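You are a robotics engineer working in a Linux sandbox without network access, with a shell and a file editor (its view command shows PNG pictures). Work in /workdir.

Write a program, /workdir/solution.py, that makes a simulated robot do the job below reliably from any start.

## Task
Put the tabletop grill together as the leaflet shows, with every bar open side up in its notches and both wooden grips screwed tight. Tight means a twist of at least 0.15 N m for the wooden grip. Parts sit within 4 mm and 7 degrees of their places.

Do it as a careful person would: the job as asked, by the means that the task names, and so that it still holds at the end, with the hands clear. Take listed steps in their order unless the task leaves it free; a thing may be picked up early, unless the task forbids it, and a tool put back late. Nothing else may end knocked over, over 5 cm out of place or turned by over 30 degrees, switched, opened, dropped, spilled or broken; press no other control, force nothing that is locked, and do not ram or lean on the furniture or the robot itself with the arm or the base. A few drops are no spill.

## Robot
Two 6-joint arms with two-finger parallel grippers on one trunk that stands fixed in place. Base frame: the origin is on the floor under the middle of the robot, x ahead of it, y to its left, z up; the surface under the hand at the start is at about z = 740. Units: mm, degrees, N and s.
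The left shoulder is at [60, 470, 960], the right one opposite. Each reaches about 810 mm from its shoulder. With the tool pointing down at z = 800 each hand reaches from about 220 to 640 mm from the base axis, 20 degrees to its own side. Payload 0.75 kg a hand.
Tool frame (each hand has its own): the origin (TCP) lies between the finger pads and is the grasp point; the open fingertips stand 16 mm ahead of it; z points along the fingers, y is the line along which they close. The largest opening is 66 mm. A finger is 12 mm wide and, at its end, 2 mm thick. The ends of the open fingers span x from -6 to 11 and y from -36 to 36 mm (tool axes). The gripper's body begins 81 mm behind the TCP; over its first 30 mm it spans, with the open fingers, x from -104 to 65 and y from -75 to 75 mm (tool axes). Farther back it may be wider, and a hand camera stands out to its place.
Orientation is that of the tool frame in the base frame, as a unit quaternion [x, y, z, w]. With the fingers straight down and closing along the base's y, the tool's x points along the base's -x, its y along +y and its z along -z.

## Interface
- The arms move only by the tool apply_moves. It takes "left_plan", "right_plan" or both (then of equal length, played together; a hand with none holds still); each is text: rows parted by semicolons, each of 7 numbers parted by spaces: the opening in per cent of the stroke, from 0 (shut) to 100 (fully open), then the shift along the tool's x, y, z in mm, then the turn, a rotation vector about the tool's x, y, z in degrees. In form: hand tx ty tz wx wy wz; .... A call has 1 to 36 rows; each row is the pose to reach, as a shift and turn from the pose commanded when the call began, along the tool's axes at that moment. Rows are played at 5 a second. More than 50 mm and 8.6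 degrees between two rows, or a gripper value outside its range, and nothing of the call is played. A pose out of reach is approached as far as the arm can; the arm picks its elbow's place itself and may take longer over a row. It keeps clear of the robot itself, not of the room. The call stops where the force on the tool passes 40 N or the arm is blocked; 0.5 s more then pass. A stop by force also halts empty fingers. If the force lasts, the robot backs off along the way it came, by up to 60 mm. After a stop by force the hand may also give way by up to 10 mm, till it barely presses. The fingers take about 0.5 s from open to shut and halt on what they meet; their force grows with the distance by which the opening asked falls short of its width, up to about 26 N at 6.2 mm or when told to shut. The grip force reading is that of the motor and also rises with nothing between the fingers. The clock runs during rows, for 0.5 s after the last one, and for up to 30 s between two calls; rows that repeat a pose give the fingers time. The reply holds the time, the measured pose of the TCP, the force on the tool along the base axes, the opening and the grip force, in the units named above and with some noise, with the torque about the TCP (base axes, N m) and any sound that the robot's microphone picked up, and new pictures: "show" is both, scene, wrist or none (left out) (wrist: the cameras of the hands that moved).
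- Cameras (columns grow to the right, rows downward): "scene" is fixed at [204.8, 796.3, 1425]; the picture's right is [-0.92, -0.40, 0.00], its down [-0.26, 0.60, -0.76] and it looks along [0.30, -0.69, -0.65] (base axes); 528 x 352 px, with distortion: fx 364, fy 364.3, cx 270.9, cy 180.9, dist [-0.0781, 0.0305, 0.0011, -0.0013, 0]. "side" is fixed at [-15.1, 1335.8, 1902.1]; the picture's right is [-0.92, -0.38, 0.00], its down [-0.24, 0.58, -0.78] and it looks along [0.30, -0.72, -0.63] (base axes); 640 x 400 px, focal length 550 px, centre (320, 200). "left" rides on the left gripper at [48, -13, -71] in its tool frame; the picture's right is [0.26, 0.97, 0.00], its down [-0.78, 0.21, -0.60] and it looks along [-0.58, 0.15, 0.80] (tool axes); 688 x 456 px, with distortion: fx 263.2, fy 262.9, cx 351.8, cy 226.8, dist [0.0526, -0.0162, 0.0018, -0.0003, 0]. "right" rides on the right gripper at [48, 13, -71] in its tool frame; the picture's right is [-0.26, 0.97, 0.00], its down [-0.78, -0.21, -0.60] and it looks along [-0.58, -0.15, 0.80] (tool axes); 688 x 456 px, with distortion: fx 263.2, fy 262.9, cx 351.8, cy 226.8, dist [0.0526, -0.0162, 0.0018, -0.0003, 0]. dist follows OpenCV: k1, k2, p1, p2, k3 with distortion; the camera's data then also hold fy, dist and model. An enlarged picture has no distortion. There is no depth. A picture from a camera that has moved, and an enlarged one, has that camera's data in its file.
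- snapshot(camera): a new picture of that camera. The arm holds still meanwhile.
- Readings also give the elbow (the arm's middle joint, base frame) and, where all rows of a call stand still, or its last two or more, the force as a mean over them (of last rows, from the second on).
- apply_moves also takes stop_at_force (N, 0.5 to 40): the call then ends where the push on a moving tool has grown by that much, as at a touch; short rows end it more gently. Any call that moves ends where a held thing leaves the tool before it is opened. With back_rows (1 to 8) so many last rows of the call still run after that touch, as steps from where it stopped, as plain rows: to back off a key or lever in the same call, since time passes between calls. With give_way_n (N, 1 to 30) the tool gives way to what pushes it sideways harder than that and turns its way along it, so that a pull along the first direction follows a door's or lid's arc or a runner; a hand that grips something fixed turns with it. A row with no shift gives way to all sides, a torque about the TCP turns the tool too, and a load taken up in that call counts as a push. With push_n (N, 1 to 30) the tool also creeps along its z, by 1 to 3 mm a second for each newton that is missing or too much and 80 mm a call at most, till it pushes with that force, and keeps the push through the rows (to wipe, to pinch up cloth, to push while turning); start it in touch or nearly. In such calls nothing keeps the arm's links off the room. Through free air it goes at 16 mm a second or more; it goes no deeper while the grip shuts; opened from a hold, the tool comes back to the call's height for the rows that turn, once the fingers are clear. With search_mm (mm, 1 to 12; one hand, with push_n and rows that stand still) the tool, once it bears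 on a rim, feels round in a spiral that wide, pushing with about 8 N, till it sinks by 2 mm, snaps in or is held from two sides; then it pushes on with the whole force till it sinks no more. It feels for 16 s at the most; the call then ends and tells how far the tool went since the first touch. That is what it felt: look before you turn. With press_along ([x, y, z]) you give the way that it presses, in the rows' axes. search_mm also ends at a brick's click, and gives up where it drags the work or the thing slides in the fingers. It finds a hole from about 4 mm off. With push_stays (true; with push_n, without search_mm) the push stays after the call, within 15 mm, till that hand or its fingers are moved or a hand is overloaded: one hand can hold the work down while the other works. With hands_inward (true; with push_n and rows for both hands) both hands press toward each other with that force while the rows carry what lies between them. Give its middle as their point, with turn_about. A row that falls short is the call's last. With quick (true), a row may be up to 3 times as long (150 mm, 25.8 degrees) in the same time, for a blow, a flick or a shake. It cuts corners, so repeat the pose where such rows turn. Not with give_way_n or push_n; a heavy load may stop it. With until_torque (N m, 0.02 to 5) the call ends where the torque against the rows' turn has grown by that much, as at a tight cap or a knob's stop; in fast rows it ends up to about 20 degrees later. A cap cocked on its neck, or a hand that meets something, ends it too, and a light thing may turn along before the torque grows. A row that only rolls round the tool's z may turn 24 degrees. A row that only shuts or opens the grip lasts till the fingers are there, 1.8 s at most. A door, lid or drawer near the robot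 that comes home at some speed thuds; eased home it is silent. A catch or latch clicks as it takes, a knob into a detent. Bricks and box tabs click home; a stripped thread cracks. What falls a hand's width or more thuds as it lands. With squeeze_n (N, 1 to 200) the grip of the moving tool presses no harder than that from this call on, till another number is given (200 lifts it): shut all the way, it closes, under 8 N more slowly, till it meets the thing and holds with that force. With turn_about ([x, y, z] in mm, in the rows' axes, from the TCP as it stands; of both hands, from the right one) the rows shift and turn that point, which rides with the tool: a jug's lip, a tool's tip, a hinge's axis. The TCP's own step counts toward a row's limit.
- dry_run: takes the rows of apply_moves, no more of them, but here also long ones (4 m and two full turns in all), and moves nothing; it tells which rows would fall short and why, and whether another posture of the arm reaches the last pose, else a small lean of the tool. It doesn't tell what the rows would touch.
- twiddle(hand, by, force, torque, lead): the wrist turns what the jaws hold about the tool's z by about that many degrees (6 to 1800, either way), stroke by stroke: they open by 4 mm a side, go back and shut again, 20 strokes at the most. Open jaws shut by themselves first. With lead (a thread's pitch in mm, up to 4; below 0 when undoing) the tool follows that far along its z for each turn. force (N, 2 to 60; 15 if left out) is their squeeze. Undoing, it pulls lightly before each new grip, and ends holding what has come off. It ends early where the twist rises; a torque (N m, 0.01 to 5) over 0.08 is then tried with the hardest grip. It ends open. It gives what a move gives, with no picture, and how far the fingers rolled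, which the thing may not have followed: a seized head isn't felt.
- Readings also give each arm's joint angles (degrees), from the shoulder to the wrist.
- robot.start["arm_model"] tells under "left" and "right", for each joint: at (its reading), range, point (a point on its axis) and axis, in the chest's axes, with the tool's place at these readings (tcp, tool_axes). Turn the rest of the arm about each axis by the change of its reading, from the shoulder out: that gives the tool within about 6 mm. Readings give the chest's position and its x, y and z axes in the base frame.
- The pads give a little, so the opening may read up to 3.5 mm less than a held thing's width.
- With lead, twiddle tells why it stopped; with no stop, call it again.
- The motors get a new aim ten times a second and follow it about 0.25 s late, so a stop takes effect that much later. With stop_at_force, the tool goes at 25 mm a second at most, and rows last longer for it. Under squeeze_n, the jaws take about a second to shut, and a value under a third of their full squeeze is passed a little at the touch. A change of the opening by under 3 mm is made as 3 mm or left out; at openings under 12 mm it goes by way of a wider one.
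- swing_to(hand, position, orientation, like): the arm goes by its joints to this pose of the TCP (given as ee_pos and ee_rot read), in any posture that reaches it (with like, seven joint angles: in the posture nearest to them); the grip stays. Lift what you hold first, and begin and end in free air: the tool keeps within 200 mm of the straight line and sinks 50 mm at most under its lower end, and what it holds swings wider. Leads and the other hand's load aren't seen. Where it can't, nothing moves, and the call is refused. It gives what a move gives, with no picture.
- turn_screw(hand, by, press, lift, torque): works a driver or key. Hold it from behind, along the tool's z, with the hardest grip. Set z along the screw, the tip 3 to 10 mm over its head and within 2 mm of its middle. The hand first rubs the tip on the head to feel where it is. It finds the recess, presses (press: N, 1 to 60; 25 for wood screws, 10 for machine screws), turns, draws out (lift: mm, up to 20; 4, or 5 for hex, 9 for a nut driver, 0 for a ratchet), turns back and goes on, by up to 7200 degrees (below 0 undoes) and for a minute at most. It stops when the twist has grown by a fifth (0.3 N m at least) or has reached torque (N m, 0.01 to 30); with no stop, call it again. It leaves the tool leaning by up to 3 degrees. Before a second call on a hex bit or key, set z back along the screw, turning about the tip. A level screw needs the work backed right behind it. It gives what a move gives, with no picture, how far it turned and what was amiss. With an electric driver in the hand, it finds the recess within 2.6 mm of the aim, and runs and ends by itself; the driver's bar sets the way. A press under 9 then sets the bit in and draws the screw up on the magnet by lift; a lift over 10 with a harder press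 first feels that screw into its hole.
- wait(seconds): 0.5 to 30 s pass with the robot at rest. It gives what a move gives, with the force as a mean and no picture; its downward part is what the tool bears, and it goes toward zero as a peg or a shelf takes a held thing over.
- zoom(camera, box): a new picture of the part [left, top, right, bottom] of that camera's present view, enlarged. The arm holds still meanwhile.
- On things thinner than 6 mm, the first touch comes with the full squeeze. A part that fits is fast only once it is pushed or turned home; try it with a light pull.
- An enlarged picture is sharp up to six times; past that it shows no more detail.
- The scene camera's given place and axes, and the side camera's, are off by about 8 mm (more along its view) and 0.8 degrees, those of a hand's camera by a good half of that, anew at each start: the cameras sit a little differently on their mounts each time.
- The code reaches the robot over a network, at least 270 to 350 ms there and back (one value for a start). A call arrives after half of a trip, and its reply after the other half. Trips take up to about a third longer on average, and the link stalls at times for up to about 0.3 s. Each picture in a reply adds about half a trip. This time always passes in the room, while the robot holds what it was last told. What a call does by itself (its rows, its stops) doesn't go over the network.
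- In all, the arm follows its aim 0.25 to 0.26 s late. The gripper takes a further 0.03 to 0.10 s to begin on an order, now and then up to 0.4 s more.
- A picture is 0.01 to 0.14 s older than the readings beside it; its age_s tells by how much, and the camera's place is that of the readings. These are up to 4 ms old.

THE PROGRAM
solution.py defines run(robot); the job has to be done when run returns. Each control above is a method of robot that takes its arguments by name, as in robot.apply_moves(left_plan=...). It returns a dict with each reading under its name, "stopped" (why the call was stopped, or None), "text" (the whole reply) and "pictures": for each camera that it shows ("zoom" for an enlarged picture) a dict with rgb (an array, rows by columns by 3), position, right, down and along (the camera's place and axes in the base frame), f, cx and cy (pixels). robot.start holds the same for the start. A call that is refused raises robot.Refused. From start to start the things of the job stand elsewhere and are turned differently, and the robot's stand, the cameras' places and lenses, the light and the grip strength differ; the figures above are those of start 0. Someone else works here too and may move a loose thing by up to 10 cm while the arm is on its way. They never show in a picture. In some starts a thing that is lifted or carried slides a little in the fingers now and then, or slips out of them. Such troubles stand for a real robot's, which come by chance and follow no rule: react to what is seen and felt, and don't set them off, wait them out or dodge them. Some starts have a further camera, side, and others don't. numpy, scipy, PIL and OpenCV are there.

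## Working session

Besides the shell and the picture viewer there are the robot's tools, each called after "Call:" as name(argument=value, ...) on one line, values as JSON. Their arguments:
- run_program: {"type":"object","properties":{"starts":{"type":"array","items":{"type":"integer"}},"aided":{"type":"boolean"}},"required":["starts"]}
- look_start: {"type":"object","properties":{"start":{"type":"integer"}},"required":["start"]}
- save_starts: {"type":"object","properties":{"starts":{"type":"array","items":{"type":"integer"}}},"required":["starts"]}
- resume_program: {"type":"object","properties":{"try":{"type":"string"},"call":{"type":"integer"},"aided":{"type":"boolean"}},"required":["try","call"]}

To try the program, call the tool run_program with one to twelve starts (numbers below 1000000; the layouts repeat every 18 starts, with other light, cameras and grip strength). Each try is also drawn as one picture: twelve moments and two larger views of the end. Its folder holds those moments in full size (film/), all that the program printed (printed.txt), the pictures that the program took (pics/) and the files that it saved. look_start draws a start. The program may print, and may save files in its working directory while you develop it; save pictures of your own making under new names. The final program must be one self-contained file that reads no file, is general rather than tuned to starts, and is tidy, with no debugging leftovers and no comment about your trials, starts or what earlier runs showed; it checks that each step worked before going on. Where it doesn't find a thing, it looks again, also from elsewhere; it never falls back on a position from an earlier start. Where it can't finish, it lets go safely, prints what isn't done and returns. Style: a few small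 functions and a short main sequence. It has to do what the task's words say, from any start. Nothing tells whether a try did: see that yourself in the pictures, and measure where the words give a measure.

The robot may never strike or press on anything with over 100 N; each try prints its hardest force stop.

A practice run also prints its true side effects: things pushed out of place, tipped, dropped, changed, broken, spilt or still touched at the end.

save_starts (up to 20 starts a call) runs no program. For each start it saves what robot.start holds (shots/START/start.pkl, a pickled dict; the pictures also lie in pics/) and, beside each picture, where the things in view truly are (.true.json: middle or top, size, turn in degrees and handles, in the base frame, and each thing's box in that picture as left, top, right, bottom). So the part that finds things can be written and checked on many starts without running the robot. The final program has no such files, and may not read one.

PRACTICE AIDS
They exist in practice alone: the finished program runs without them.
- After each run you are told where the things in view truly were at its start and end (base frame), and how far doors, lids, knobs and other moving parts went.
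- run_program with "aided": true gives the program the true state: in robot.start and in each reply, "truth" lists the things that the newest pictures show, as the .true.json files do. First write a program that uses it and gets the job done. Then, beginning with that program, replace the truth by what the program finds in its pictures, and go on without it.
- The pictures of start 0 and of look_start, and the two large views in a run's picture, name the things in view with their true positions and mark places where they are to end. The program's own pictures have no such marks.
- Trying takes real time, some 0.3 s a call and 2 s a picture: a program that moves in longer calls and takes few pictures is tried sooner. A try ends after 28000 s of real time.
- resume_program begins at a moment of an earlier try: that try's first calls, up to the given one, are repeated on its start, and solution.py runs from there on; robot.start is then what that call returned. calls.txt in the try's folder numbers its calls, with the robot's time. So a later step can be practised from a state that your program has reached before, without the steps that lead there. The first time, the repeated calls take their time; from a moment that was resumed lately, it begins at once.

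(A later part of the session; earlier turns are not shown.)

```bash
cd /workdir; cat src/h_look.py
```

```text
# ---------------------------------------------------------------- looking

WHOLE_TABLE = (500, 0, 560)


def postures(arm):
    """The joint angles of an arm; of one that holds a part also those in which it may back away from it, or screw it on."""
    if not arm.held:
        return [arm.q]
    rolled = [np.r_[arm.q[:5], angle] for angle in range(-160, 161, 40) if arm.held.kind is WOODEN_GRIP]
    return [arm.q, arm.joints(arm.tool() @ HOVER), *rolled]


def viewpoint(world, arm, points, distances, elevations, unlike, thing=None):
    """Joint angles from which a hand camera sees the points well, and from another side than the directions unlike."""
    count, centre, other = 4000, points.mean(0), world.other(arm)
    azimuth, spin = RANDOM.uniform(-180, 180, (2, count))
    distance, elevation, pitch = (RANDOM.uniform(*ends, count) for ends in (distances, elevations, (14, 28)))
    cameras = (shift(*centre) @ turn("z", azimuth) @ turn("y", 90 - elevation) @ shift(z=distance) @ turn("x", 180)
               @ turn("z", spin) @ turn("x", -pitch))
    q = arm.joints(cameras @ inv(arm.lens()))
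    costs = abs(q - arm.q).max(1) / 300 + abs(q[:, 3]) / 200 + distance / 500
    for direction in unlike:
        costs += np.maximum(0, unit(cameras[:, :3, 3] - centre) @ direction) ** 3
    gaps = np.min([arm_gap(arm, q, other, posture) for posture in postures(other)], 0)
    costs[(joint_room(q) < 3) | (gaps < 25)] = np.inf
    relief, best = obstacles(world), (np.inf, None)
    for k in np.argsort(costs)[:150]:
        if costs[k] < best[0] and relief.room(carry(arm.tool(q[k]), bulk(arm)), 10) > 25:
            view = View(arm.sample, arm, q[k], arm.width)
            seen = unhidden(view.picture, carry(inv(camera_of(view)), points), world.screens(view, thing))
            cost = costs[k] + 3 * (1 - len(seen) / len(points))
            if cost < best[0] and way(arm, q[k], relief, other if other.held else None):
                best = (cost, q[k])
    return best[1]


def take_picture(world, arm, points=None):
    """A picture by a hand camera, enlarged round the points if some are given."""
    order(world, "wait", seconds=0.5)
    if points is None:
        data = world.robot.snapshot(camera=arm.name)["pictures"][arm.name]
    else:
        pixels = arm.sample.project(carry(inv(arm.tool() @ arm.lens()), points)).clip(0, arm.sample.size)
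        size = arm.sample.size * np.clip(((np.ptp(pixels, axis=0) + 24) / arm.sample.size).max(), 0.2, 0.9)
        corner = ((pixels.min(0) + pixels.max(0) - size) / 2).clip(0, arm.sample.size - size)
        data = world.robot.zoom(camera=arm.name, box=np.r_[corner, corner + size].round().tolist())["pictures"]["zoom"]
    return View(Picture(data, arm.cast), arm, inverse(arm.side, shift(*-arm.bias) @ arm.given_tool(data)), arm.width)


def sight(view, point):
    return unit(camera_of(view)[:3, 3] - point)


def look_over(world, arm, area, earlier, enlarge=True):
    """A list with a view of an area (x, y, radius) from another side than the earlier views; empty if there is none."""
    points = np.concatenate([circle(*area[:2], 0, share * area[2], 8)[1:] for share in (0.5, 1)])
    points[:, 2] = np.maximum(TABLE + 20, 3 - relief_of(world.known()).room(points[:, None], 10))
    unlike = [sight(view, points.mean(0)) for view in earlier]
    q = viewpoint(world, arm, points, (1.2 * area[2] + 120, 1.6 * area[2] + 240), (45, 85), unlike)
    if q is None:
        return []
    travel(world, arm, q)
    return [take_picture(world, arm, np.concatenate([points, points - (0, 0, 25)]) if enlarge else None)]


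def looker(world, y):
    """The arm on that side, unless its hand is full."""
    arm = world.arms[int(y < 0)]
    return world.other(arm) if arm.held and abs(y) < 250 else arm


def free_seats(world, kind):
    """Places made for a kind of part, on the boards or in the grill."""
    boards = [(world.box, kind.seats), (world.rack, RACK_SEATS if kind is GRILL_BAR else ()),
              (world.board, HOLDER_SEATS if kind is NOTCHED_BEARER else PEG_SEATS if kind is WOODEN_GRIP else ())]
    seats = [board.pose @ seat for board, seats in boards if board.pose is not None for seat in seats]
    return [seat for seat in seats if not any(is_at(thing, seat, 10) for thing in world.known() if thing.kind is kind)]


def is_at(thing, place, within):
    """Whether a thing sits within so many millimetres, and twice as many degrees, of a place."""
    if thing.pose is None or thing.holder:
        return False
    step = step_of(inv(place @ shift(*thing.shape.middle)) @ thing.pose @ thing.kind.spins @ shift(*thing.shape.middle))
    ends = step[:, :3] * np.maximum(0.5, np.array([0, 1, 1]) * thing.shape.high[0] * DEG) * (1, 1, len(thing.kind.spins) < 3)
    gaps = np.maximum(norm(step[:, 3:] * (0.8, 0.8, 1), axis=1), norm(ends, axis=1))
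    return bool(((gaps < within) & (abs(step[:, 2]) < 20)).any())


def occupant(world, kind, seat, within=3):
    return next((thing for thing in world.known() if thing.kind is kind and is_at(thing, world.box.pose @ seat, within)), None)


def is_shut_in(world, kind):
    """Where several bars sit in their places, the bearers do too, and they and the pan can no longer move."""
    bars = [seat for seat in GRILL_BAR.seats if occupant(world, GRILL_BAR, seat)]
    return kind in (COAL_PAN, NOTCHED_BEARER) and len(bars) > 2


def verify(world, thing, guess, views):
    """Takes two closer looks from other sides at what may be a thing. True if two views agree on its pose."""
    kind, centre, close = thing.kind, carry(guess, thing.shape.middle[None])[0], []
    for _ in range(2):
        for view in look_over(world, looker(world, centre[1]), (*centre[:2], thing.shape.radius + 25), views[-1:] + close):
            close.append(view)
            observe(world, view)
    relief = relief_of(world.known() if kind.grasps else [])
    stances = turn("x", np.arange(0, 181, 30)) if len(kind.stances) > 2 else kind.stances
    turns = (turn("z", heading(guess)) @ BOTH_WAYS[:, None] @ stances).reshape(-1, 4, 4)
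    poses = [guess, *settled(relief, thing.shape, shift(*centre) @ turns @ shift(*-thing.shape.middle))]
    trials = [(pose, leeway(relief, kind, pose), view) for view in close[:1] for pose in poses]
    return (hunt(world, thing, trials + trials_in(world, close, kind, (*centre[:2], 60)), close + views, needed=2)
            or hunt(world, thing, leaning(world, close, kind, (*centre[:2], 60)), close + views, needed=3))


def discover(world, thing, views, area):
    """Tries to find a lost thing anywhere in an area; where it was lost, it may lean on something. True if it is found."""
    before = world.save()
    if not (hunt(world, thing, trials_in(world, views[-1:], thing.kind, area), views)
            or area[:2] == thing.last and hunt(world, thing, leaning(world, views, thing.kind, area), views)):
        return False
    guess = thing.pose
    world.restore(before)
    return verify(world, thing, guess, views)


def search(world, things, views, area):
    """Tries to find lost things in the views, first in their seats and then anywhere in an area."""
    for anywhere in (False, True):
        failed = []
        for thing in things:
            if thing.pose is None and thing.kind.name not in failed:
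                seats = [(seat, SEATED, view) for view in views[-1:] for seat in free_seats(world, thing.kind)]
                if not (discover(world, thing, views, area) if anywhere else hunt(world, thing, seats, views)):
                    failed.append(thing.kind.name)


def find(world, things):
    """Looks for lost things round where they were last, each place from two sides, and then all over the table."""
    places = [(*place, 170) for place in dict.fromkeys(thing.last for thing in things if thing.pose is None)]
    everywhere = [(x, y, 170) for x in (340, 560) for y in range(-500, 501, 200)]
    everywhere.sort(key=lambda area: min((np.hypot(area[0] - x, area[1] - y) for x, y, _ in places), default=0))
    for area in places + everywhere:
        arm, views = looker(world, area[1]), []
        for _ in range(2):
            if all(thing.pose is not None for thing in things):
                return
            for view in look_over(world, arm, area, views):
                views.append(view)
                observe(world, view)
                search(world, things, views, (*area[:2], area[2] + 60))


def relocate(world, thing, guesses, views):
    """Finds a thing anew: at one of the guesses (pose, spread), in the views, or by looking round. What is on it goes along."""
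    riders = [(part, inv(thing.pose) @ part.pose) for part in world.riders(thing)]
    for lost in [thing] + [part for part, _ in riders]:
        lost.lose()
    for view in views:
        observe(world, view)
    if not hunt(world, thing, [(*guess, view) for view in views[-1:] for guess in guesses], views):
        search(world, [thing], views, (*thing.last, 150))
        find(world, [thing])
    if thing.pose is None:
        raise Trouble(f"the {thing.kind.name} is not to be seen")
    for part, pose in riders:
        world.put(part, thing.pose @ pose, SEATED)


def reexamine(world, thing, earlier):
    """Takes a close look at a thing that has not shown where it should, and looks for it if it is not there."""
    if is_shut_in(world, thing.kind) and world.box.bears(thing.pose):
        return
    close = look_over(world, looker(world, thing.pose[1, 3]), (*thing.pose[:2, 3], min(170, thing.shape.radius + 25)), earlier)
    if close and thing not in observe(world, close[0]):
        relocate(world, thing, [(thing.pose, ANYHOW if thing.kind.grasps else LEVEL)], close)


def inspect(world):
    """Looks at the grill from two sides."""
    views, shown, matched = [], [], []
    for arm in world.arms:
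        for view in look_over(world, arm, (*world.box.pose[:2, 3], 150), views):
            views.append(view)
            matched += observe(world, view)
            shown += [part for part in world.riders(world.box) if shows_much(world, view, part)]
    for thing in [world.box] + world.riders(world.box):
        if thing not in matched and (thing in shown or thing is world.box):
            reexamine(world, thing, views)


def find_board(world, board, views, bare, mix_ups):
    """A board is known by what lies on it. That also matches one place on, or turned, so its bare outline decides."""
    before, kind = world.save(), board.kind
    if board.pose is None and hunt(world, board, trials_in(world, views, kind, WHOLE_TABLE), views, least=200):
        guess, close = board.pose, []
        world.restore(before)
        for _ in range(2):
            close += look_over(world, looker(world, guess[1, 3]), (*guess[:2, 3], 170), close)
        views += close
        board.kind = kind._replace(shape=bare, tint=ANY_COLOUR)
        if not hunt(world, board, [(guess @ step, LEVEL, view) for view in close for step in mix_ups], views[::-1]):
            board.kind = kind


def find_boards(world, views):
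    """True once the firebox, the rack of bars and the board with the other parts are found."""
    if world.box.pose is not None or hunt(world, world.box, trials_in(world, views, BOX, WHOLE_TABLE), views, least=200):
        find_board(world, world.rack, views, RACK, shift(y=[-30, 0, 30]))
        find_board(world, world.board, views, BOARD, [*shift(y=[-38, 0, 38]), *shift(y=[112, 150, 188]) @ turn("z", 180)])
    return all(board.pose is not None for board in world.things[:3])


def survey(world):
    """Learns how the cameras sit and finds the firebox, the boards and the parts that have seats on them."""
    world.barriers = [block((150, 999), (-800, 800), (TABLE, 860)), block((620, 999), (-800, 800), (TABLE, 1010))]
    for arm in world.arms:
        swing(world, arm, HOME)
    views = []
    for attempt in range(3):
        for arm in world.arms:
            own = [view for view in views if view.arm is arm]
            for y in (0, 380, 0, 330):
                own += look_over(world, arm, (480, -y * arm.side, 170), own[-2::-2], enlarge=False)
            views = [view for view in views if view.arm is not arm] + own
            if world.box.pose is None:
                world.learn_mount(arm, [view.picture for view in own])
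        if find_boards(world, views):
            break
    if world.box.pose is None:
        raise Trouble("the firebox is not to be seen")
    world.barriers = leaflet_room(world.box)
    world.table = table_top(world, views)
    for thing in world.things[3:]:
        hunt(world, thing, [(seat, SEATED, views[-1]) for seat in free_seats(world, thing.kind)[len(thing.kind.seats):]], views[::-1])
        board = world.rack if thing.kind is GRILL_BAR else world.board
        thing.last = thing.last if board.pose is None else tuple(board.pose[:2, 3])


def table_top(world, views):
    """Points that are surely on the table: under the boards, and from there to its near edge, where that shows."""
    corners = np.concatenate([carry(board.pose, board.shape.corners)[:, :2] for board in world.known()])
    xs, scores = corners[:, 0].min() - np.arange(0, 160, 2), 0
    for view in views:
        picture, back = unexplained(world, view), inv(camera_of(view))
        points = carry(back, block(xs, np.arange(-550, 551, 10), [TABLE])).reshape(len(xs), -1, 3)
        normals = picture.normals(points, back[:3, 1]) * picture.shows(points)[..., None]
        scores = scores + picture.rate(picture.project(points), normals, 1.5)
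    edge = xs[np.argmax(scores > max(0.25, 0.8 * scores.max()))]
    return np.concatenate([corners, np.column_stack([np.full(len(corners), edge), corners[:, 1]])])


def leaflet_room(box):
    """Steps that enclose the leaflet, which leans back behind the firebox."""
    x, y = carry(box.pose, FIREBOX.corners)[:, 0].max() + 55, box.pose[1, 3]
    return [block((x + 30 * k, 999), (y - 250, y + 250), (TABLE, TABLE + 52 * (k + 1))) for k in range(5)]
```

```bash
cd /workdir; cat src/l_job.py src/z_main.py src/e_parts.py
```

```text
# ---------------------------------------------------------------- the job

def withdraw(world, arm):
    with contextlib.suppress(Trouble):
        if arm.opening < OPEN:
            let_go(world, arm, arm.opening or min(OPEN, arm.width + 8))
    with contextlib.suppress(Trouble):
        if not is_home(arm):
            travel(world, arm, HOME)


@contextlib.contextmanager
def attempt(world):
    """After a step that fails, empty hands go home, so that another try can begin."""
    try:
        yield
    except (Trouble, ValueError) as trouble:
        print("A step failed:", trouble)
        for arm in sorted(world.arms, key=lambda arm: arm.adrift) * 2:
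            if not arm.held:
                withdraw(world, arm)
        if world.box.pose is None:
            raise


def is_done(world, kind, seat):
    """A grip must also have been felt to be tight; twice, if it looks a little out of place."""
    if kind is not WOODEN_GRIP:
        return bool(occupant(world, kind, seat, 15 if is_shut_in(world, kind) else 3))
    thing = occupant(world, kind, seat, 8)
    return bool(thing) and thing.tight >= (1 if occupant(world, kind, seat) else 2)


def missing(world, kinds):
    return [kind.name for kind in kinds for seat in kind.seats if not is_done(world, kind, seat)]


def put_back(world, thing):
    step = step_to(world, 0, thing.holder, thing.grasp, thing.source)
    lower(world, thing, step, 6)
    leave(world, thing, step)


def next_step(world, kind, seat, spoken_for, ahead=False):
    """The part to move next for a seat, and how. One in a hand, astray in the grill or dropped goes first."""
    goal, things = world.box.pose @ seat, [thing for thing in world.things if thing.kind is kind and thing not in spoken_for]
    for thing in [arm.held for arm in world.arms if arm.held]:
        step = thing in things and route(world, thing, goal, ahead)
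        if step and step.cost < np.inf and thing.failures % 3:
            return thing, step
        put_back(world, thing)
    for thing in world.things:
        if thing.pose is not None and thing.misses > 2:
            reexamine(world, thing, [])
    find(world, things)
    options, others = [], [other for other in kind.seats if not np.allclose(other, seat)]
    seated = [occupant(world, kind, other, 8 if kind is WOODEN_GRIP else 3) for other in others]
    for thing in things:
        if thing.pose is not None and not (kind is WOODEN_GRIP and thing in seated):
            step = route(world, thing, world.box.pose @ seat, ahead)
            urgency = 100 if thing in world.riders(world.box) else 20 * (thing.failures == 1)
            options.append((step.cost + (5 if thing in seated else -urgency), thing, step))
    cost, thing, step = min(options, key=lambda option: option[0], default=(np.inf, None, None))
    if cost == np.inf:
        world.tries[kind.name] += 1 if options else 4
        hemmed = [thing for _, thing, _ in options if thing not in seated and grasp_costs(world, thing, thing.pose[None]) == np.inf]
        if hemmed and not ahead:
            shove(world, RANDOM.choice(hemmed))
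        raise Trouble(f"no {kind.name} could be taken to its place")
    return thing, step


def move_part(world, thing, step):
    """Takes a part one step on its way, to a relay or to its seat. A grip is screwed on there."""
    screwed, again = step.final and thing.kind is WOODEN_GRIP, bool(thing.holder)
    thing.failures += 1
    if screwed and is_at(thing, step.board.pose @ step.place, 8):
        withdraw(world, world.other(step.arm))
        close_on(world, thing, step.arm, step.grasp)
    else:
        if not again:
            pick(world, thing, step.arm, step.grasp)
        slack = 9 if screwed else 4.5 if thing.kind.spins is ALL_ROUND else 2.2
        if lower(world, thing, step, slack) > slack + 5 * again:
            raise Trouble(f"the {thing.kind.name} does not go in")
    tight = thing.tight + 1 if screwed and screw_tight(world, thing, step) else 0
    leave(world, thing, step)
    thing.tight = tight
    thing.failures -= is_at(thing, step.board.pose @ step.place, 3 if step.final else 10)


def make_ready(world, kind):
    """Passes parts to the hand that is to fit them, while the empty firebox can still serve for that."""
    ready = []
    for _ in range(5 * len(kind.seats)):
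        with attempt(world):
            if len(ready) < len(kind.seats):
                thing, step = next_step(world, kind, kind.seats[len(ready)], ready, ahead=True)
                if step.final:
                    ready.append(thing)
                else:
                    move_part(world, thing, step)
    world.tries.clear()


def install(world, kind):
    """Fills a kind's seats, the farthest first, until each part is seen to sit in its place or too many tries are spent."""
    bearers = is_shut_in(world, NOTCHED_BEARER) or all(occupant(world, NOTCHED_BEARER, seat, 6) for seat in NOTCHED_BEARER.seats)
    if is_shut_in(world, kind) or kind is GRILL_BAR and not bearers:
        return
    seats = kind.seats[np.argsort(-stretches(world, kind, world.box.pose)[0])]
    while world.tries[kind.name] < 3 * len(seats) + 10:
        filled = list(itertools.takewhile(lambda seat: is_done(world, kind, seat), seats))
        if len(filled) == len(seats):
            return
        world.tries[kind.name] += 1
        with attempt(world):
            move_part(world, *next_step(world, kind, seats[len(filled)], [occupant(world, kind, seat) for seat in filled]))


def assemble(world, kinds):
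    """Fits what is missing of these kinds, in their order, and looks the work over."""
    for _ in range(3):
        for kind in kinds:
            install(world, kind)
        with attempt(world):
            inspect(world)
        if not missing(world, kinds):
            return


def retire(world):
    """Sets down what a hand still holds, takes both hands away and tells what is not done."""
    for arm in world.arms * 2:
        with contextlib.suppress(Trouble, ValueError):
            if arm.held and world.box.pose is not None:
                put_back(world, arm.held)
        withdraw(world, arm)
    left = [kind.name for kind in LEAFLET_ORDER] if world.box.pose is None else missing(world, LEAFLET_ORDER)
    print("Not done: " + ", ".join(left) if left else "The grill is put together.")


def run(robot):
    arms = [Arm(name, robot.start) for name in ("left", "right")]
    kinds = [BOX, PARTS_BOARD, BAR_RACK] + [kind for kind in LEAFLET_ORDER for _ in kind.seats]
    world = World(robot, arms, [Thing(kind) for kind in kinds])
    try:
        survey(world)
        with attempt(world):
            find(world, world.things)
        draw_near(world)
        for kind in (WOODEN_GRIP, GREASE_CUP):
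            make_ready(world, kind)
        for stage in range(len(LEAFLET_ORDER)):
            assemble(world, LEAFLET_ORDER[:stage + 1])
        if missing(world, LEAFLET_ORDER):
            world.tries.clear()
            assemble(world, LEAFLET_ORDER)
    except (Trouble, ValueError) as trouble:
        print("Stopped:", trouble)
    retire(world)
# ---------------------------------------------------------------- the parts and their places

Kind = collections.namedtuple("Kind", "name shape tint core least stances spins grasps seats", defaults=[(), ()])
Grasp = collections.namedtuple("Grasp", "tool opening width cost sink", defaults=[0])

GREY, RED, AMBER = np.array([-6, 0, 6, 1.8]), np.array([3, -3, 0, -1.7]), np.array([2, 0, -2, -0.7])
ANY_COLOUR = np.array([0, 0, 0, 0.5])
ONE_WAY, BOTH_WAYS, ALL_ROUND = turn("z", [0]), turn("z", [0, 180]), turn("z", np.arange(0, 360, 15))
RACK_SEATS, HOLDER_SEATS, PEG_SEATS = shift(0, np.arange(-90, 91, 30), 14.5), shift(0, [56, 94], 8), shift(125, [-35, -85], 8)


def loaded(carrier, part, seats):
    return Shape(carrier.solids + [carry(seat, solid) for seat in seats for solid in part.solids], spacing=6)


def pinches(offsets, ys, z, opening, width, cost=0):
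    """Grasps across a long part with the fingertips down to height z; the hand may lean along the part."""
    return [Grasp(shift(x, y, z + abs(lean) / 14) @ turn("y", 180 + lean) @ shift(-4, 0, -16), opening, width,
                  cost + (lean / 25) ** 2 + 1.5 * (x / max(1, *offsets)) ** 2)
            for x in offsets for y in ys for lean in range(-40, 41, 8)]


def floor_pinches(shape, rolls):
    """Grasps from above across a long part that has rolled over. The fingertips sink until they touch what it lies on."""
    grasps = []
    for roll in rolls:
        points = carry(turn("x", roll), shape.skin)
        ys = points[abs(points[:, 0]) < 25, 1]
        floor, width = turn("x", -roll) @ shift(0, (ys.min() + ys.max()) / 2, points[:, 2].min()), np.ptp(ys)
        grasps += [grasp._replace(tool=floor @ grasp.tool, sink=2.5) for grasp in pinches((-15, 15), [0], 3, round(width) + 9, width, 4)]
    return grasps


def round_grasps(z, depth, leans, opening, width):
    """Grasps across a round part's axis at height z, with the fingertips depth beyond that point."""
    return [Grasp(shift(z=z) @ turn("y", 180 + lean) @ shift(-3 * (lean != 0), 0, depth - 16), opening, width, 0)
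            for lean in leans]


def along(half, y, z):
    return block(np.linspace(-half, half, 8 // len(y)), y, [z])


BOX = Kind("firebox", FIREBOX, GREY, along(100, (-30, 65), 60), 0.5, ONE_WAY, ONE_WAY)
PARTS_BOARD = Kind("parts board", loaded(BOARD, BEARER, HOLDER_SEATS), GREY, along(110, (56, 94), 26), 0.4, ONE_WAY, ONE_WAY)
BAR_RACK = Kind("bar rack", loaded(RACK, BAR, RACK_SEATS), GREY, along(70, (-60, 60), 24), 0.4, ONE_WAY, BOTH_WAYS)
COAL_PAN = Kind("coal pan", PAN, GREY, along(72, (-25, 25), 10), 0.52, ONE_WAY, BOTH_WAYS,
                pinches((-8, 0, 8), [0], 20, 22, 5.6), shift([0], 17.5, 50))
GREASE_CUP = Kind("grease cup", CUP, RED, block((-9, 9), (-9, 9), (8, 26)), 0.25, turn("y", [0, 90]), ALL_ROUND,
                  round_grasps(26, 6, (0, 12, -12, 24, -24, 36, -36), 46, 34)
                  + round_grasps(17, 6, (45, -45, 65, -65, 90, -90, 115, -115, 135, -135), 46, 34),
                  shift([0], -78.5, 19))
GREASE_GUTTER = Kind("grease gutter", GUTTER, GREY, along(95, [0], 8), 0.55, turn("x", [0, 90, 180]), BOTH_WAYS,
                     pinches((-40, -20, 0, 20, 40), (-10.2, 10.2), 6, 11, 1.6) + floor_pinches(GUTTER, (90, -90, 180)),
                     shift([0], -70, 78.3))
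NOTCHED_BEARER = Kind("bearer", BEARER, GREY, along(115, [0], 18), 0.42, turn("x", [0, 90]), BOTH_WAYS,
                      pinches((-30, -15, 0, 15, 30), [0], 14, 18, 4) + pinches((-30, -15, 15, 30), [0], 20, 14, 4, 2)
                      + floor_pinches(BEARER, (90, -90)), shift(0, [67.5, -32.5], 72))
GRILL_BAR = Kind("bar", BAR, GREY, along(80, [0], 9), 0.55, turn("x", [0, 61, 90, 180]), BOTH_WAYS,
                 pinches((-30, -15, 0, 15, 30), [0], 8.5, 24, 16) + pinches((-20, 0, 20), (-7.35, 7.35), 9.5, 11, 1.3, 8)
                 + floor_pinches(BAR, (61, -61, 90, -90, 180)), shift(np.arange(-90, 91, 30), 17.5, 100) @ turn("z", 90))
WOODEN_GRIP = Kind("wooden grip", GRIP, AMBER, block((-6, 6), (-6, 6), (6, 40)), 0.55, turn("y", [0, 90]), ALL_ROUND,
                   round_grasps(43, 6, [0], 38, 27.6) + round_grasps(36, 7, (25, -25, 40, -40, 50, -50, 65, -65, 90, -90), 38, 27.6)
                   + round_grasps(28, 7, (115, -115, 135, -135), 38, 27.6)
                   + [Grasp(shift(z=25) @ turn("z", a) @ turn("x", 90) @ shift(-3, 0, -9 - a / 4), 62, 50, 2) for a in (0, 5, 10)],
                   shift([-168, 168], 0, 19))
LEAFLET_ORDER = (COAL_PAN, GREASE_CUP, GREASE_GUTTER, NOTCHED_BEARER, GRILL_BAR, WOODEN_GRIP)
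```

```bash
cd /workdir; cat src/f_search.py; cat dev/t76.py; cat dev/rp.py; cat dev/hooks.py
```

```text
# ---------------------------------------------------------------- searching

FAR = 650
SLACK, SEATED, ANYHOW = (0.1, 0.1, 0.1, 0.4, 0.4, 0.4), (1.5, 1.5, 1, 2, 2, 1), (6, 6, 4, 6, 6, 4)
LEVEL, FLAT = (0.02, 0.02, 2, 8, 8, 0.05), (0.7, 0.7, 4, 6, 6, 0.7)


class Relief:
    """The height of whatever stands on the table, on a grid of one millimetre."""

    def __init__(self, solids):
        self.maps = {0: np.full((1600, 1000), TABLE, np.float32)}
        for solid in sorted(solids, key=lambda solid: solid[:, 2].max()):
            cv2.fillConvexPoly(self.maps[0], cv2.convexHull(self.cells(solid)), solid[:, 2].max())

    @staticmethod
    def cells(points):
        return np.clip(points[..., :2] + (0.5, 800.5), 0, (999, 1599)).astype(np.int32)

    def room(self, points, margin=0):
        """How far each row of points could sink if all that stands there were wider by margin."""
        if margin not in self.maps:
            self.maps[margin] = cv2.dilate(self.maps[0], cv2.getStructuringElement(cv2.MORPH_ELLIPSE, (2 * margin + 1,) * 2))
        cells = self.cells(points)
        return (points[..., 2] - self.maps[margin][cells[..., 1], cells[..., 0]]).min(-1)


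def relief_of(things, solids=()):
    return Relief([carry(thing.pose, s) for thing in things if not thing.holder for s in thing.shape.solids] + list(solids))


def lowered(relief, shape, poses):
    """The poses at which a shape comes to rest when it is let down from the given ones."""
    return shift(z=-relief.room(carry(poses, shape.skin[::1 + len(shape.skin) // 60]))) @ poses


def settled(relief, shape, poses):
    """As lowered, but a long part also tips along its length until its middle lies lowest."""
    pitches = np.arange(-30, 31, 2) if shape.high[0] > 50 else np.zeros(1)
    points = carry(poses, shape.skin[::1 + len(shape.skin) // 200])
    pivots = shift(*carry(poses, shape.middle[None])[:, 0].T) @ turn("z", heading(poses))
    rooms, levers = relief.room(points[..., None, :]), carry(inv(pivots), points)[..., 0]
    sinks = np.array([(rooms - levers * np.tan(pitch * DEG)).min(1) - 0.02 * abs(pitch) for pitch in pitches])
    return shift(z=-sinks.max(0)) @ pivots @ turn("y", pitches[sinks.argmax(0)]) @ inv(pivots) @ poses


def settled_in_sight(relief, shape, poses, eye):
    """Resting poses whose middles stay about on the lines of sight to those of the given ones."""
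    for _ in range(2):
        before, after = (carry(T, shape.middle[None])[:, 0] for T in (poses, settled(relief, shape, poses)))
        poses = shift(*((eye - before) * ((after - before) / (eye - before))[:, 2:]).T) @ poses
    return settled(relief, shape, poses)


def edge_scores(picture, shape, poses, blur):
    """A rough match of many poses: it takes all edges that face the camera as seen."""
    some = slice(500 if shape.smooth.mean() > 0.5 else 200)
    ray = -(poses[:, None, :3, 3] @ poses[:, :3, :3]) - shape.points[some]
    a, b = (ray * shape.n1[some]).sum(2), (ray * shape.n2[some]).sum(2)
    facing = np.where(shape.smooth[some], a * b < 0, np.maximum(a, b) >= 0)
    points = carry(poses, shape.points[some])
    normals = picture.normals(points, shape.along[some] @ np.swapaxes(poses[:, :3, :3], 1, 2))
    return picture.rate(picture.project(points), normals * facing[..., None], blur) / (facing.mean(1) + 1e-3)


def edges_of(world, view, thing, *but):
    """The points and directions of a thing's edges that a view should show, in the camera's axes."""
    pose = world.relative(view, thing)[0]
    shown = visible(view.picture, thing.shape, pose, world.screens(view, thing, *but))
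    return carry(pose, thing.shape.points[shown]), thing.shape.along[shown] @ pose[:3, :3].T


def unexplained(world, view, *but):
    """The view's picture without the edges of the things that are known."""
    edges = [edges_of(world, view, thing, *but) for thing in world.known(*but)]
    points = [np.zeros((0, 3))] + [points + step * along for points, along in edges for step in (-1.5, 0, 1.5)]
    return view.picture.without(view.picture.project(np.concatenate(points)))


def borrows(world, thing, views):
    """Whether most of the edges that speak for a thing belong to other things."""
    rates = np.zeros(2)
    for view in views:
        points, along = edges_of(world, view, thing)
        for k, picture in enumerate((view.picture, unexplained(world, view, thing)) if len(points) else ()):
            rates[k] += picture.rate(picture.project(points)[None], picture.normals(points, along)[None], 1)[0]
    return rates[1] < 0.45 * rates[0]


def promise(picture, kind, poses):
    """How much the colour inside a thing at each pose suits it, that round it does not, and edges run along a long part."""
    middle, half = kind.core.mean(0), np.ptp(kind.core, axis=0) / 2 + 12 + kind.shape.radius / 6
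    rim, core = middle + half * np.delete(block((-1, 0, 1), (-1, 0, 1), [0]), 4, 0), carry(poses, kind.core)
    contrast = picture.tint(core, kind.tint) - 0.5 * picture.tint(carry(poses, rim), kind.tint)
    if not kind.grasps or kind.spins is ALL_ROUND:
        return contrast
    return contrast + 2 * picture.rate(picture.project(core), picture.normals(core, poses[:, None, :3, 0]), 7)


def starting_poses(world, view, kind, relief, area):
    """Resting poses within an area (x, y, radius) at which the picture looks roughly like a kind of thing."""
    picture, back, middle, radius = view.picture, inv(camera_of(view)), kind.core.mean(0), kind.shape.radius
    x, y = grid(*(c + np.arange(-area[2], area[2], 3 + radius / 40) for c in area[:2]))
    spots = np.column_stack([x, y, middle[2] - relief.room(np.column_stack([x, y, 0 * x])[:, None])])[(x > 185) & (x < 850)]
    probes = [[0, 0, 0]] if radius < 150 else circle(0, 0, 0, 20, 6)
    spots = spots[picture.tint(carry(back, spots[:, None] + probes), kind.tint) > (0.05 if radius < 150 else -0.3)]
    spots = spots[unhidden(picture, carry(back, spots), world.screens(view))]
    if kind.grasps:
        spots = spots[(spots[:, 0] > world.table[:, 0].min() - 10) & (Relief(world.barriers).room(spots[:, None]) > 0)]
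    yaws = np.arange(0, 360, max(3.6, 400 / radius))
    turns = np.concatenate([turn("z", yaws[yaws < 360 / (len(kind.spins) if stance[2, 2] > 0.9 else 1)]) @ stance
                            for stance in kind.stances]) @ shift(*-middle)
    poses = [turns[:0]]
    for level in (spots[:, 2] < TABLE + middle[2] + 20, spots[:, 2] >= TABLE + middle[2] + 20):
        if level.any():
            tints = np.array([promise(picture, kind, back @ shift(*spots[level].T) @ T) for T in turns])
            j, i = np.unravel_index(np.argsort(-(tints + 0.2 * RANDOM.random(tints.shape)).ravel())[:3000], tints.shape)
            poses.append(shift(*spots[level][i].T) @ turns[j])
    return np.concatenate(poses)


def guesses(world, view, kind, area):
    """A few unlike resting poses that suit the picture's colours and unexplained edges best."""
    picture, back, shape = unexplained(world, view), inv(camera_of(view)), kind.shape
    relief = relief_of(world.known() if kind.grasps else [])
    poses, found = starting_poses(world, view._replace(picture=picture), kind, relief, area), []
    scale = picture.focal[0] / norm(carry(back, np.array([[*area[:2], TABLE]])))
    for size in (3, 2, 1, 1) if len(poses) else ():
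        poses = np.concatenate([settled_in_sight(relief, shape, some, inv(back)[:3, 3]) for some in batches(poses)])
        scores = np.concatenate([edge_scores(picture, shape, some, np.ceil(size * scale * 2.5) / 2) for some in batches(back @ poses)])
        found = distinct(poses, scores * (1 + picture.tint(carry(back @ poses, kind.core), kind.tint)), shape, 8 * size, 12 / size)
        pivots = np.repeat([pose @ shift(*shape.middle) for _, pose in found], 60, 0)
        steps = RANDOM.normal(size=(4, len(pivots))) * size * (np.arange(len(pivots)) % 60 > 0)
        places = shift(*pivots[:, :3, 3].T)
        poses = shift(*steps[:2] * 0.7) @ places @ turn("z", steps[2] * 50 / shape.radius) @ inv(places) @ pivots
        poses = poses @ shift(steps[3] * shape.high[0] / 25) @ shift(*-shape.middle)
    return found[:3]


def distinct(poses, scores, shape, count, apart):
    """The best poses with their scores, leaving out those close to a better one."""
    ends = carry(poses, np.array([shape.middle, shape.high]))
    scores, found = scores.copy(), []
    while len(found) < count and scores.max() > -9:
        best = scores.argmax()
        found.append((scores[best], poses[best]))
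        scores[norm(ends - ends[best], axis=2).max(1) < apart] = -9
    return found


def shows_much(world, view, thing):
    pose = world.relative(view, thing)[0]
    return norm(pose[:3, 3]) < FAR and len(edges_of(world, view, thing)[0]) > 0.35 * len(thing.shape.seen_from(inv(pose)[:3, 3]))


def confirm(world, thing, pose, spread, views, needed):
    """Places a thing and refines its pose in the views; returns the evidence for it, if so many of them bear it out.
    Close views count most. A pose that is unusual, or in the air, counts less."""
    world.put(thing, pose, spread)
    marks, kind = [], thing.kind
    for view in views:
        fit = shows_much(world, view, thing) and world.fit(view, thing, SLACK)
        if fit:
            tint = view.picture.tint(carry(fit.pose, kind.core)[None], kind.tint)[0]
            marks.append((fit.count, fit.quality, tint, view.picture.focal[0] / norm(fit.pose[:3, 3])))
            if fit.quality > 0.8 * kind.least:
                world.learn(view, thing, fit)
    count, quality, tint, scale = np.reshape(marks, (-1, 4)).T
    if (quality > kind.least).sum() < needed or tint.mean() < 0 or count @ (quality - kind.least) < 0 or overlaps(world, thing):
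        return 0
    evidence = (count * scale / scale.mean()) @ (quality - 0.8 * kind.least)
    points = carry(thing.pose, thing.shape.skin)
    if kind.grasps and (points[:, 2].min() < TABLE - 8 or borrows(world, thing, views)):
        return 0
    if not kind.grasps or spread is SEATED:
        return evidence
    floats = relief_of(world.known(thing)).room(points, 2) > 3
    return evidence * 0.9 ** sum([spread is ANYHOW, pose[2, 2] < 0.8, floats, floats])


def overlaps(world, thing):
    """Whether a thing would take the room of another of its own sort, part or board. The pan has room for others."""
    points = carry(thing.pose, thing.shape.skin[::10])
    for other in world.known(thing):
        own = carry(inv(other.where()), points)
        alike = bool(other.kind.grasps) == bool(thing.kind.grasps) and other.kind is not COAL_PAN
        if alike and ((own > other.shape.low) & (own < other.shape.high)).all(1).mean() > 0.15:
            return True
    return False


def hunt(world, thing, trials, views, needed=1, least=0):
    """Settles on the best of the trials, each a pose, its spread and the view to begin with. True if one suits."""
    thing.pose = None
    before = world.save()
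    best = (least, before)
    for pose, spread, first in trials:
        evidence = confirm(world, thing, pose, spread, [first] + [view for view in views if view is not first], needed)
        if evidence > best[0]:
            best = (evidence, world.save())
        world.restore(before)
    world.restore(best[1])
    return thing.pose is not None


def lies_flat(relief, shape, poses):
    """Whether all that is under a shape is level with its underside."""
    points = carry(poses, shape.skin[::1 + len(shape.skin) // 60])
    points[..., 2] = points[..., 2].min(-1, keepdims=True)
    return abs(relief.room(points[..., None, :])).max(-1) < 1.5


def leeway(relief, kind, pose):
    """How far the true pose may be from a guess at which a thing rests."""
    return LEVEL if not kind.grasps else FLAT if lies_flat(relief, kind.shape, pose) else ANYHOW


def trials_in(world, views, kind, area):
    relief = relief_of(world.known())
    found = [(score, pose, view) for view in views for score, pose in guesses(world, view, kind, area)]
    found.sort(key=lambda guess: -guess[0])
    return [(pose, leeway(relief, kind, pose), view) for score, pose, view in found
            if score > (0.6 if kind.grasps else 0.35) * found[0][0]]


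def leaning(world, views, kind, area):
    """Trials for a long part, which may lean on anything: lines in space along which all views show unexplained edges,
    refined by a random search."""
    if len(views) < 2 or not kind.grasps or kind.shape.high[0] < 86:
        return []
    shape, relief, count = kind.shape, obstacles(world), 600 * area[2] + 30000
    eyes = [(unexplained(world, view), inv(camera_of(view))) for view in views]
    scales = [picture.focal[0] / norm(carry(back, np.array([[*area[:2], TABLE + 50]]))) for picture, back in eyes]
    x, y = (RANDOM.uniform(c - area[2], c + area[2], count) for c in area[:2])
    poses = shift(x, y, TABLE + RANDOM.uniform(2, 125, count)) @ turn("z", RANDOM.uniform(0, 180, count))
    poses = poses @ turn("y", RANDOM.normal(0, 9, count))
    axis = carry(poses, block(np.linspace(-0.95, 0.95, 12) * shape.high[0], [0], [0]))
    rests = (x > world.table[:, 0].min() + 10) & (relief.room(axis) > 0) & (relief.room(axis, 10) < 20)
    poses, scores = poses[rests], 1
    for (picture, back), scale in zip(eyes, scales):
        points = carry(back, axis[rests])
        normals = picture.normals(points, (back @ poses)[:, None, :3, 0])
        scores = scores * (0.02 + picture.rate(picture.project(points), normals, np.ceil(6 * scale)).clip(0))
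    found = distinct(poses, scores, shape, 100, 35)
    for size in (3, 2.5, 2, 1.6, 1.3, 1, 0.8, 0.6):
        poses = np.repeat([pose for _, pose in found], 3000 // len(found), 0)
        poses = poses @ frame(RANDOM.normal(size=(len(poses), 6)) * size * (3 * size ** 2 + 3, 1.2, 1.2, 8, 1.6, 1.6))
        rates = [edge_scores(picture, shape, back @ poses @ shift(*-shape.middle), np.ceil(size * scale * 2.5) / 2)
                 for (picture, back), scale in zip(eyes, scales)]
        found = distinct(poses, np.prod(np.clip(rates, 0.02, 1), 0), shape, 5 * size ** 2 + 8, 40)
    return [(pose @ shift(*-shape.middle), ANYHOW, views[-1]) for _, pose in found]


def best_fit(world, view, thing):
    """A known thing's fit in a view. A board that a wide view shows much better some way off has been pushed there."""
    fit = norm(world.relative(view, thing)[0][:3, 3]) < FAR and world.fit(view, thing, SLACK)
    wide = view.picture.focal[0] < 1.3 * view.arm.sample.focal[0]
    if fit and wide and not thing.kind.grasps and fit.count > 120 and fit.quality < 0.65:
        pushed = world.fit(view, thing, LEVEL)
        if pushed and pushed.count > 120 and pushed.quality > max(0.62, fit.quality + 0.17):
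            world.loosen(thing, LEVEL)
            return pushed
    return fit


def observe(world, view, things=None):
    """Refines the known things that a view shows, and returns those that it bears out."""
    matched = []
    for thing in things or world.known():
        fit = best_fit(world, view, thing)
        if fit and fit.count > 25 and fit.quality > thing.kind.least:
            world.learn(view, thing, fit, (2, 2, 2, 3, 3, 2) if thing.kind.grasps else (0, 0, 1, 3, 3, 0))
            matched.append(thing)
            thing.misses = 0
        elif fit and fit.count > 60 and shows_much(world, view, thing):
            thing.misses += 1
    return matched


exec(open('/workdir/dev/common.py').read()); load_src('abcdefgh'); exec(open('/workdir/dev/rp.py').read())
np.set_printoptions(precision=2,suppress=True,linewidth=220)
def rims(w,v,t,pose):
    pic=v.picture; out=[]
    for s in (-1,1):
        P=carry(pose,block(np.arange(-80,81,4),s*np.array([8,7.35,6.7,4.5,3]),[17.5])).reshape(-1,5,3)
        P=P[unhidden(pic,P[:,1],w.screens(v,t))]
        if len(P)<5: out.append(np.nan); continue
        b=pic.at(pic.log,pic.project(P)).mean(-1)
        out.append(np.median(b[:,:3].max(1)-b[:,3:].max(1)))
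    return out
def sample(w,v,t):
    v.arm.q=v.q
    for _ in range(2): observe(w,v)
    fs=[w.fit(v,t,s) for s in (SLACK,SEATED,SEATED)]; fs=[f for f in fs if f]
    if not fs: return None
    f=max(fs,key=lambda f:f.quality); return [*rims(w,v,t,f.pose),f.quality,v.picture.focal[0]/norm(f.pose[:3,3])]
if __name__=='__main__':
  for run in sys.argv[1:]:
    calls,view,state=parse(run); L=open(f'/workdir/runs/{run}/log.txt').read().splitlines(); A={'pick':[],'own':[],'other':[]}
    for l in L:
        m=re.match(r'\[\s*(\d+)\s+\d+\] (PUT|pick) bar(\d+) .*tilt=(\S+)',l)
        if not m or float(m[4])>10: continue
        n=int(m[1]); i=int(m[3])
        if m[2]=='PUT':
            k=calls.index(n)
            for tag,c in (('own',calls[k-1]),('other',n)):
                w=state(n+1); t=w.things[i]; g=re.search(r'c=\[(.*?)\] yaw=(\S+)',l)
                w.put(t,shift(*map(float,g[1].split()))@turn('z',float(g[2]))@shift(*-t.shape.middle),SEATED); A[tag].append((c,sample(w,view(c),w.things[i])))
        else:
            c=next(c for c in calls if c>n); w=state(n); t=w.things[i]; g=re.search(r'c=\[(.*?)\] yaw=(\S+)',l)
            w.put(t,shift(*map(float,g[1].split()))@turn('z',float(g[2]))@shift(*-t.shape.middle),SEATED); A['pick'].append((c,sample(w,view(c),t)))
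    for tag,S in A.items():
        print(run,tag,' '.join(f"{c}:{np.min(s[:2]):.2f}" if s else f"{c}:-" for c,s in S),flush=True)
# offline replay of the pictures of a run, with poses from its log
import re
def parse(run):
    d=f'/workdir/runs/{run}/'; s=int(run.split('start')[1])
    calls=[int(l.split()[0]) for l in open(d+'calls.txt') if l.split()[-1] in('snapshot','zoom')]
    files=[f for f in sorted(glob.glob(d+'pics/*.json'),key=lambda f:int(f.split('/')[-1].split('_')[0])) if not f.split('/')[-1].startswith('000') and 'true' not in f]
    assert len(calls)==len(files),(len(calls),len(files))
    L=open(d+'log.txt').read().splitlines()
    who={int(m[1]):m[2] for l in L for m in [re.search(r'see (\d+) (\w+)',l)] if m}
    start=pickle.load(open(f'/workdir/shots/{s}/start.pkl','rb'))
    arms=[Arm(n,start) for n in('left','right')]
    kinds=[BOX,PARTS_BOARD,BAR_RACK]+[k for k in LEAFLET_ORDER for _ in k.seats]
    w=World(None,arms,[Thing(k) for k in kinds]); w.board.kind=PARTS_BOARD._replace(shape=BOARD,tint=ANY_COLOUR); w.rack.kind=BAR_RACK._replace(shape=RACK,tint=ANY_COLOUR)
    def view(n):
        f=files[calls.index(n)]; data=json.load(open(f)); data['rgb']=cv2.imread(f[:-4]+'png')[...,::-1].copy()
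        a=arms[(who.get(n) or f.split('_')[-1][:-5])=='right']
        v=View(Picture(data,a.cast),a,inverse(a.side,shift(*-a.bias)@a.given_tool(data)),66); v.picture.n=n; return v
    def state(n):
        for a in arms:
            a.q=HOME.copy(); a.errors=np.array(next(m[1] for l in L for m in [re.search(r'\] '+a.name+r' \[(.*)\]',l)] if m).split(),float)
            w.doubt[a.slot,a.slot]=a.first_doubt()*0.03
        for t in w.things: t.pose=None
        for l in L:
            m=re.match(r'\[\s*(\d+)\s+\d+\] (FOUND|relocated|PUT|pick) [a-z]+(\d+) c=\[(.*?)\] yaw=(\S+) tilt=(\S+)',l)
            if m and (int(m[1])<n or m[2]=='FOUND'):
                t=w.things[int(m[3])]
                if float(m[6])<10 and m[2]!='pick':
                    w.put(t,shift(*map(float,m[4].split()))@turn('z',float(m[5]))@shift(*-t.shape.middle),(.02,.02,.5,2,2,.05) if not t.kind.grasps else SEATED)
                else: t.pose=None
        w.table=np.concatenate([carry(b.pose,b.shape.corners)[:,:2] for b in w.things[:3] if b.pose is not None]); w.barriers=leaflet_room(w.box); w.table=np.concatenate([w.table,w.table*(0,1)+(float(next(l for l in L if '] edge ' in l).split()[-1]),0)])
        return w
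    return calls,view,state


# ======== development hooks
import pickle, time, traceback, os
np.set_printoptions(precision=2, suppress=True, linewidth=200)
LOG = open("log.txt", "w"); MOVES = []; DRAGS = []; STATE = {"n": 0, "t": 0, "pic": 0, "world": None, "cpu": time.process_time()}
def log(*a):
    print(f"[{STATE['n']:4d} {STATE['t']:5.0f}]", *a, file=LOG, flush=True)
def nm(t): return t.kind.name.split()[-1] + str(STATE["world"].things.index(t))
def rel(t):
    w = STATE["world"]
    if t.pose is None: return "lost"
    P = t.where(); c = carry(P, t.shape.middle[None])[0]
    s = f"c={c.round(1)} yaw={heading(P):.1f} tilt={np.degrees(np.arccos(min(1, P[2, 2]))):.1f}"
    if len(t.kind.seats) and w.box.pose is not None:
        st = step_of(inv(w.box.pose @ t.kind.seats[:, None] @ t.kind.spins).reshape(-1, 4, 4) @ P); k = (norm(st[:, 3:], axis=1) + norm(st[:, :3], axis=1) * .1).argmin()
        if norm(st[k, 3:]) < 60: s += f" seat{k // len(t.kind.spins)} {st[k]}"
    return s
LIMIT = [3000, 16]
class Abort(Exception): pass
class Spy:
    def __init__(self, robot): self.robot = robot; self.start = robot.start; self.Refused = robot.Refused
    def __getattr__(self, name):
        f = getattr(self.robot, name)
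        def call(**k):
            if STATE["t"] > LIMIT[0] or STATE.get("troubles", 0) > LIMIT[1]: log("ABORT"); raise Abort()
            r = f(**k); STATE["n"] += 1; STATE["t"] = r.get("time", STATE["t"]); STATE["last"] = r
            if r.get("stopped"): log("STOPPED", name, r["stopped"])
            extra = [l for l in r["text"].splitlines() if l.strip() and not l.startswith(("time", "left_", "right_", "chest", "left joints", "right joints"))]
            if extra and name not in ("snapshot", "zoom"): log("  text", name, extra)
            if "truth" in r and r["truth"]: STATE["truth"] = r["truth"]
            return r
        return call
def wrap(name, before=None, after=None):
    f = globals()[name]
    def g(*a, **k):
        c = before(*a, **k) if before else None
        r = f(*a, **k)
        if after: after(r, c, *a, **k)
        return r
    globals()[name] = g
def draw(world, view, tag):
    pic = view.picture; im = np.ascontiguousarray((255 * (pic.rgb / 255.) ** (1 / 1.4)).astype(np.uint8))
    for t in world.known():
        M = world.relative(view, t)[0]
        for u in pic.project(carry(M, t.shape.points[visible(pic, t.shape, M, world.screens(view, t))])):
            cv2.circle(im, tuple(int(v) for v in np.round(u * 16)), 10, (0, 255, 255) if t.kind.grasps else (0, 255, 0), -1, cv2.LINE_AA, 4)
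    cv2.putText(im, f"{view_id(view)} {view.arm.name} {tag}", (4, im.shape[0] - 8), 0, .6, (255, 255, 0), 2)
    cv2.imwrite(f"v{view_id(view):04d}.jpg", im[..., ::-1], [cv2.IMWRITE_JPEG_QUALITY, 88])
def view_id(view): return view.picture.__dict__.setdefault("n", STATE["n"])
wrap("take_picture", after=lambda r, c, *a, **k: view_id(r))
_fit = World.fit; FITS = {}
def fit_(self, view, thing, spread):
    f = _fit(self, view, thing, spread)
    if f: FITS[thing] = (f, step_of(inv(self.relative(view, thing)[0] @ shift(*thing.shape.middle)) @ f.pose @ shift(*thing.shape.middle)))
    return f
World.fit = fit_
def observed(r, c, world, view, *a):
    log("  see", view_id(view), view.arm.name, f"f{view.picture.focal[0]:.0f}", " ".join(f"{nm(t)}{'' if t in r else '!'}:{f.count}/{f.quality:.2f}/{norm(g[3:]):.1f}" for t, (f, g) in FITS.items() if f.count > 25))
    for t in world.known():
        if t.holder: log("    held", nm(t), step_of(t.pose @ t.grasp.tool), rel(t), "sd", np.sqrt(world.doubt[t.slot, t.slot].diagonal()))
    draw(world, view, "")
wrap("observe", lambda *a: FITS.clear(), observed)
wrap("hunt", after=lambda r, c, w, t, trials, views, **k: (len(trials) and log("  hunt", nm(t), len(trials), rel(t)), r and t.kind.grasps and draw(w, views[-1], "hunt")))
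def nudged(r, c, w, arm, tool, marks, *a):
    e = carry(arm.tool(), marks) - carry(tool, marks); d = arm.tool()[:3, 3] - c
    log("    nudge", arm.name, "moved", d, "err", e.mean(0), f"max {norm(e[:, :2], axis=1).max():.1f} elbow {arm.q[2]:.0f} F", STATE["last"][arm.name + "_ft_force"])
wrap("nudge", lambda w, arm, *a: arm.tool()[:3, 3], nudged)
wrap("insert", lambda w, t, *a: log("insert", nm(t), rel(t)), lambda r, c, w, t, place, *a: log("inserted", round(r, 1), nm(t), step_of(inv(place) @ t.where())))
def followed(r, c, w, arm, path, **k):
    MOVES.append((arm.name, c[0], np.array(path), arm.sense.copy(), arm.aim.copy(), arm.q.copy(), bool(arm.held), k.get("onward", False)))
    if k.get("onward"): return
    e = step_of(inv(arm.tool(path[-1])) @ arm.tool()); log("    move", arm.name, len(path), "err", arm.tool(path[-1])[:3, :3] @ e[3:], f"{norm(e[:3]):.2f}", "dq", arm.q - path[-1], "F", STATE["last"][arm.name + "_ft_force"], "w", arm.width)
wrap("follow", lambda w, arm, path, **k: (arm.q.copy(), arm.sense.copy(), arm.aim.copy()), followed)
wrap("route", after=lambda r, c, w, t, goal, *a: log("route", nm(t), f"{r.cost:.1f}", r.arm.name, step_of(turn("y", 180) @ r.grasp.tool @ shift(4, 0, 16)).round(0), "goal" if r.final else f"relay {(r.board.pose @ r.place)[:3, 3].round()} {r.place[2, 2]:.1f}"))
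wrap("pick", lambda w, t, *a: log("pick", nm(t), rel(t)), lambda r, c, w, t, arm, *a: log("picked w", arm.width, step_of(t.pose @ t.grasp.tool)))
wrap("lower", lambda w, t, *a: log("lower", nm(t)))
wrap("leave", after=lambda r, c, w, t, *a: log("PUT", nm(t), rel(t)))
wrap("relocate", after=lambda r, c, w, t, *a: log("relocated", nm(t), rel(t)))
wrap("find", lambda w, ts: [log("FIND", nm(t), t.last) for t in ts if t.pose is None])
wrap("drag", lambda w, spot, target: (log("DRAG", spot[:2, 3], w.box.pose[:2, 3], heading(w.box.pose).round(1), "to", target[:2, 3], heading(target).round(1)), w.box.pose)[1],
     lambda r, c, w, spot, target: (DRAGS.append((spot, c, target, w.box.pose)), log("DRAGGED", w.box.pose[:2, 3], heading(w.box.pose).round(1), "short", shortfall(w, w.box.pose))))
def rolled(r, c, w, arm, angle, *a, **k):
    seat = min(w.box.pose @ WOODEN_GRIP.seats, key=lambda s: norm((s - arm.tool())[:3, 3])); T = inv(seat) @ arm.tool()
    log("  roll", arm.name, f"{c:.0f}->{arm.q[5] * arm.side:.0f} tcp", T[:3, 3], "w", arm.width, "T", arm.torque[2], "F", STATE["last"][arm.name + "_ft_force"])
wrap("roll", lambda w, arm, *a, **k: arm.q[5] * arm.side, rolled)
wrap("screw_tight", after=lambda r, c, w, t, *a: log("SCREWED", r))
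wrap("verify", lambda w, t, g, *a: log("VERIFY", nm(t), g[:3, 3], g[2, 2].round(2)), lambda r, c, w, t, *a: log("verified", r, rel(t)))
wrap("reexamine", lambda w, t, *a: log("REEXAMINE", nm(t), t.misses, rel(t)))
wrap("plan_shove", lambda w, t: log("SHOVE", nm(t), rel(t)), lambda r, c, w, t: log("shove", r[0].name, (r[1] @ shift(4, 0, 16))[:3, 3], r[1][:3, 2], r[2]))
wrap("inspect", lambda w: log("INSPECT"))
wrap("put_back", lambda w, t: log("PUT_BACK", nm(t)))
wrap("let_go", lambda w, arm, *a: arm.held and log("let_go", rel(arm.held)))
wrap("survey", lambda w: STATE.update(world=w), lambda r, c, w: ([log("FOUND", nm(t), rel(t)) for t in w.things], [log(a.name, a.errors) for a in w.arms], log("edge", w.table[:, 0].min())))
_trouble = Trouble.__init__
def trouble_(self, *a): _trouble(self, *a); log("TROUBLE", *a); STATE["troubles"] = STATE.get("troubles", 0) + 1
Trouble.__init__ = trouble_
_run = run
def run(robot):
    try: _run(Spy(robot))
    except Abort: print("aborted by the development hooks")
    except Exception: log(traceback.format_exc()); raise
    finally:
        pickle.dump(MOVES, open("moves.pkl", "wb")); pickle.dump(DRAGS, open("drags.pkl", "wb")); w = STATE["world"]
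        for t in w.things: log("END", nm(t), rel(t))
        for a in w.arms: log(a.name, "trim", a.trim)
        log("cpu", time.process_time() - STATE["cpu"])
```

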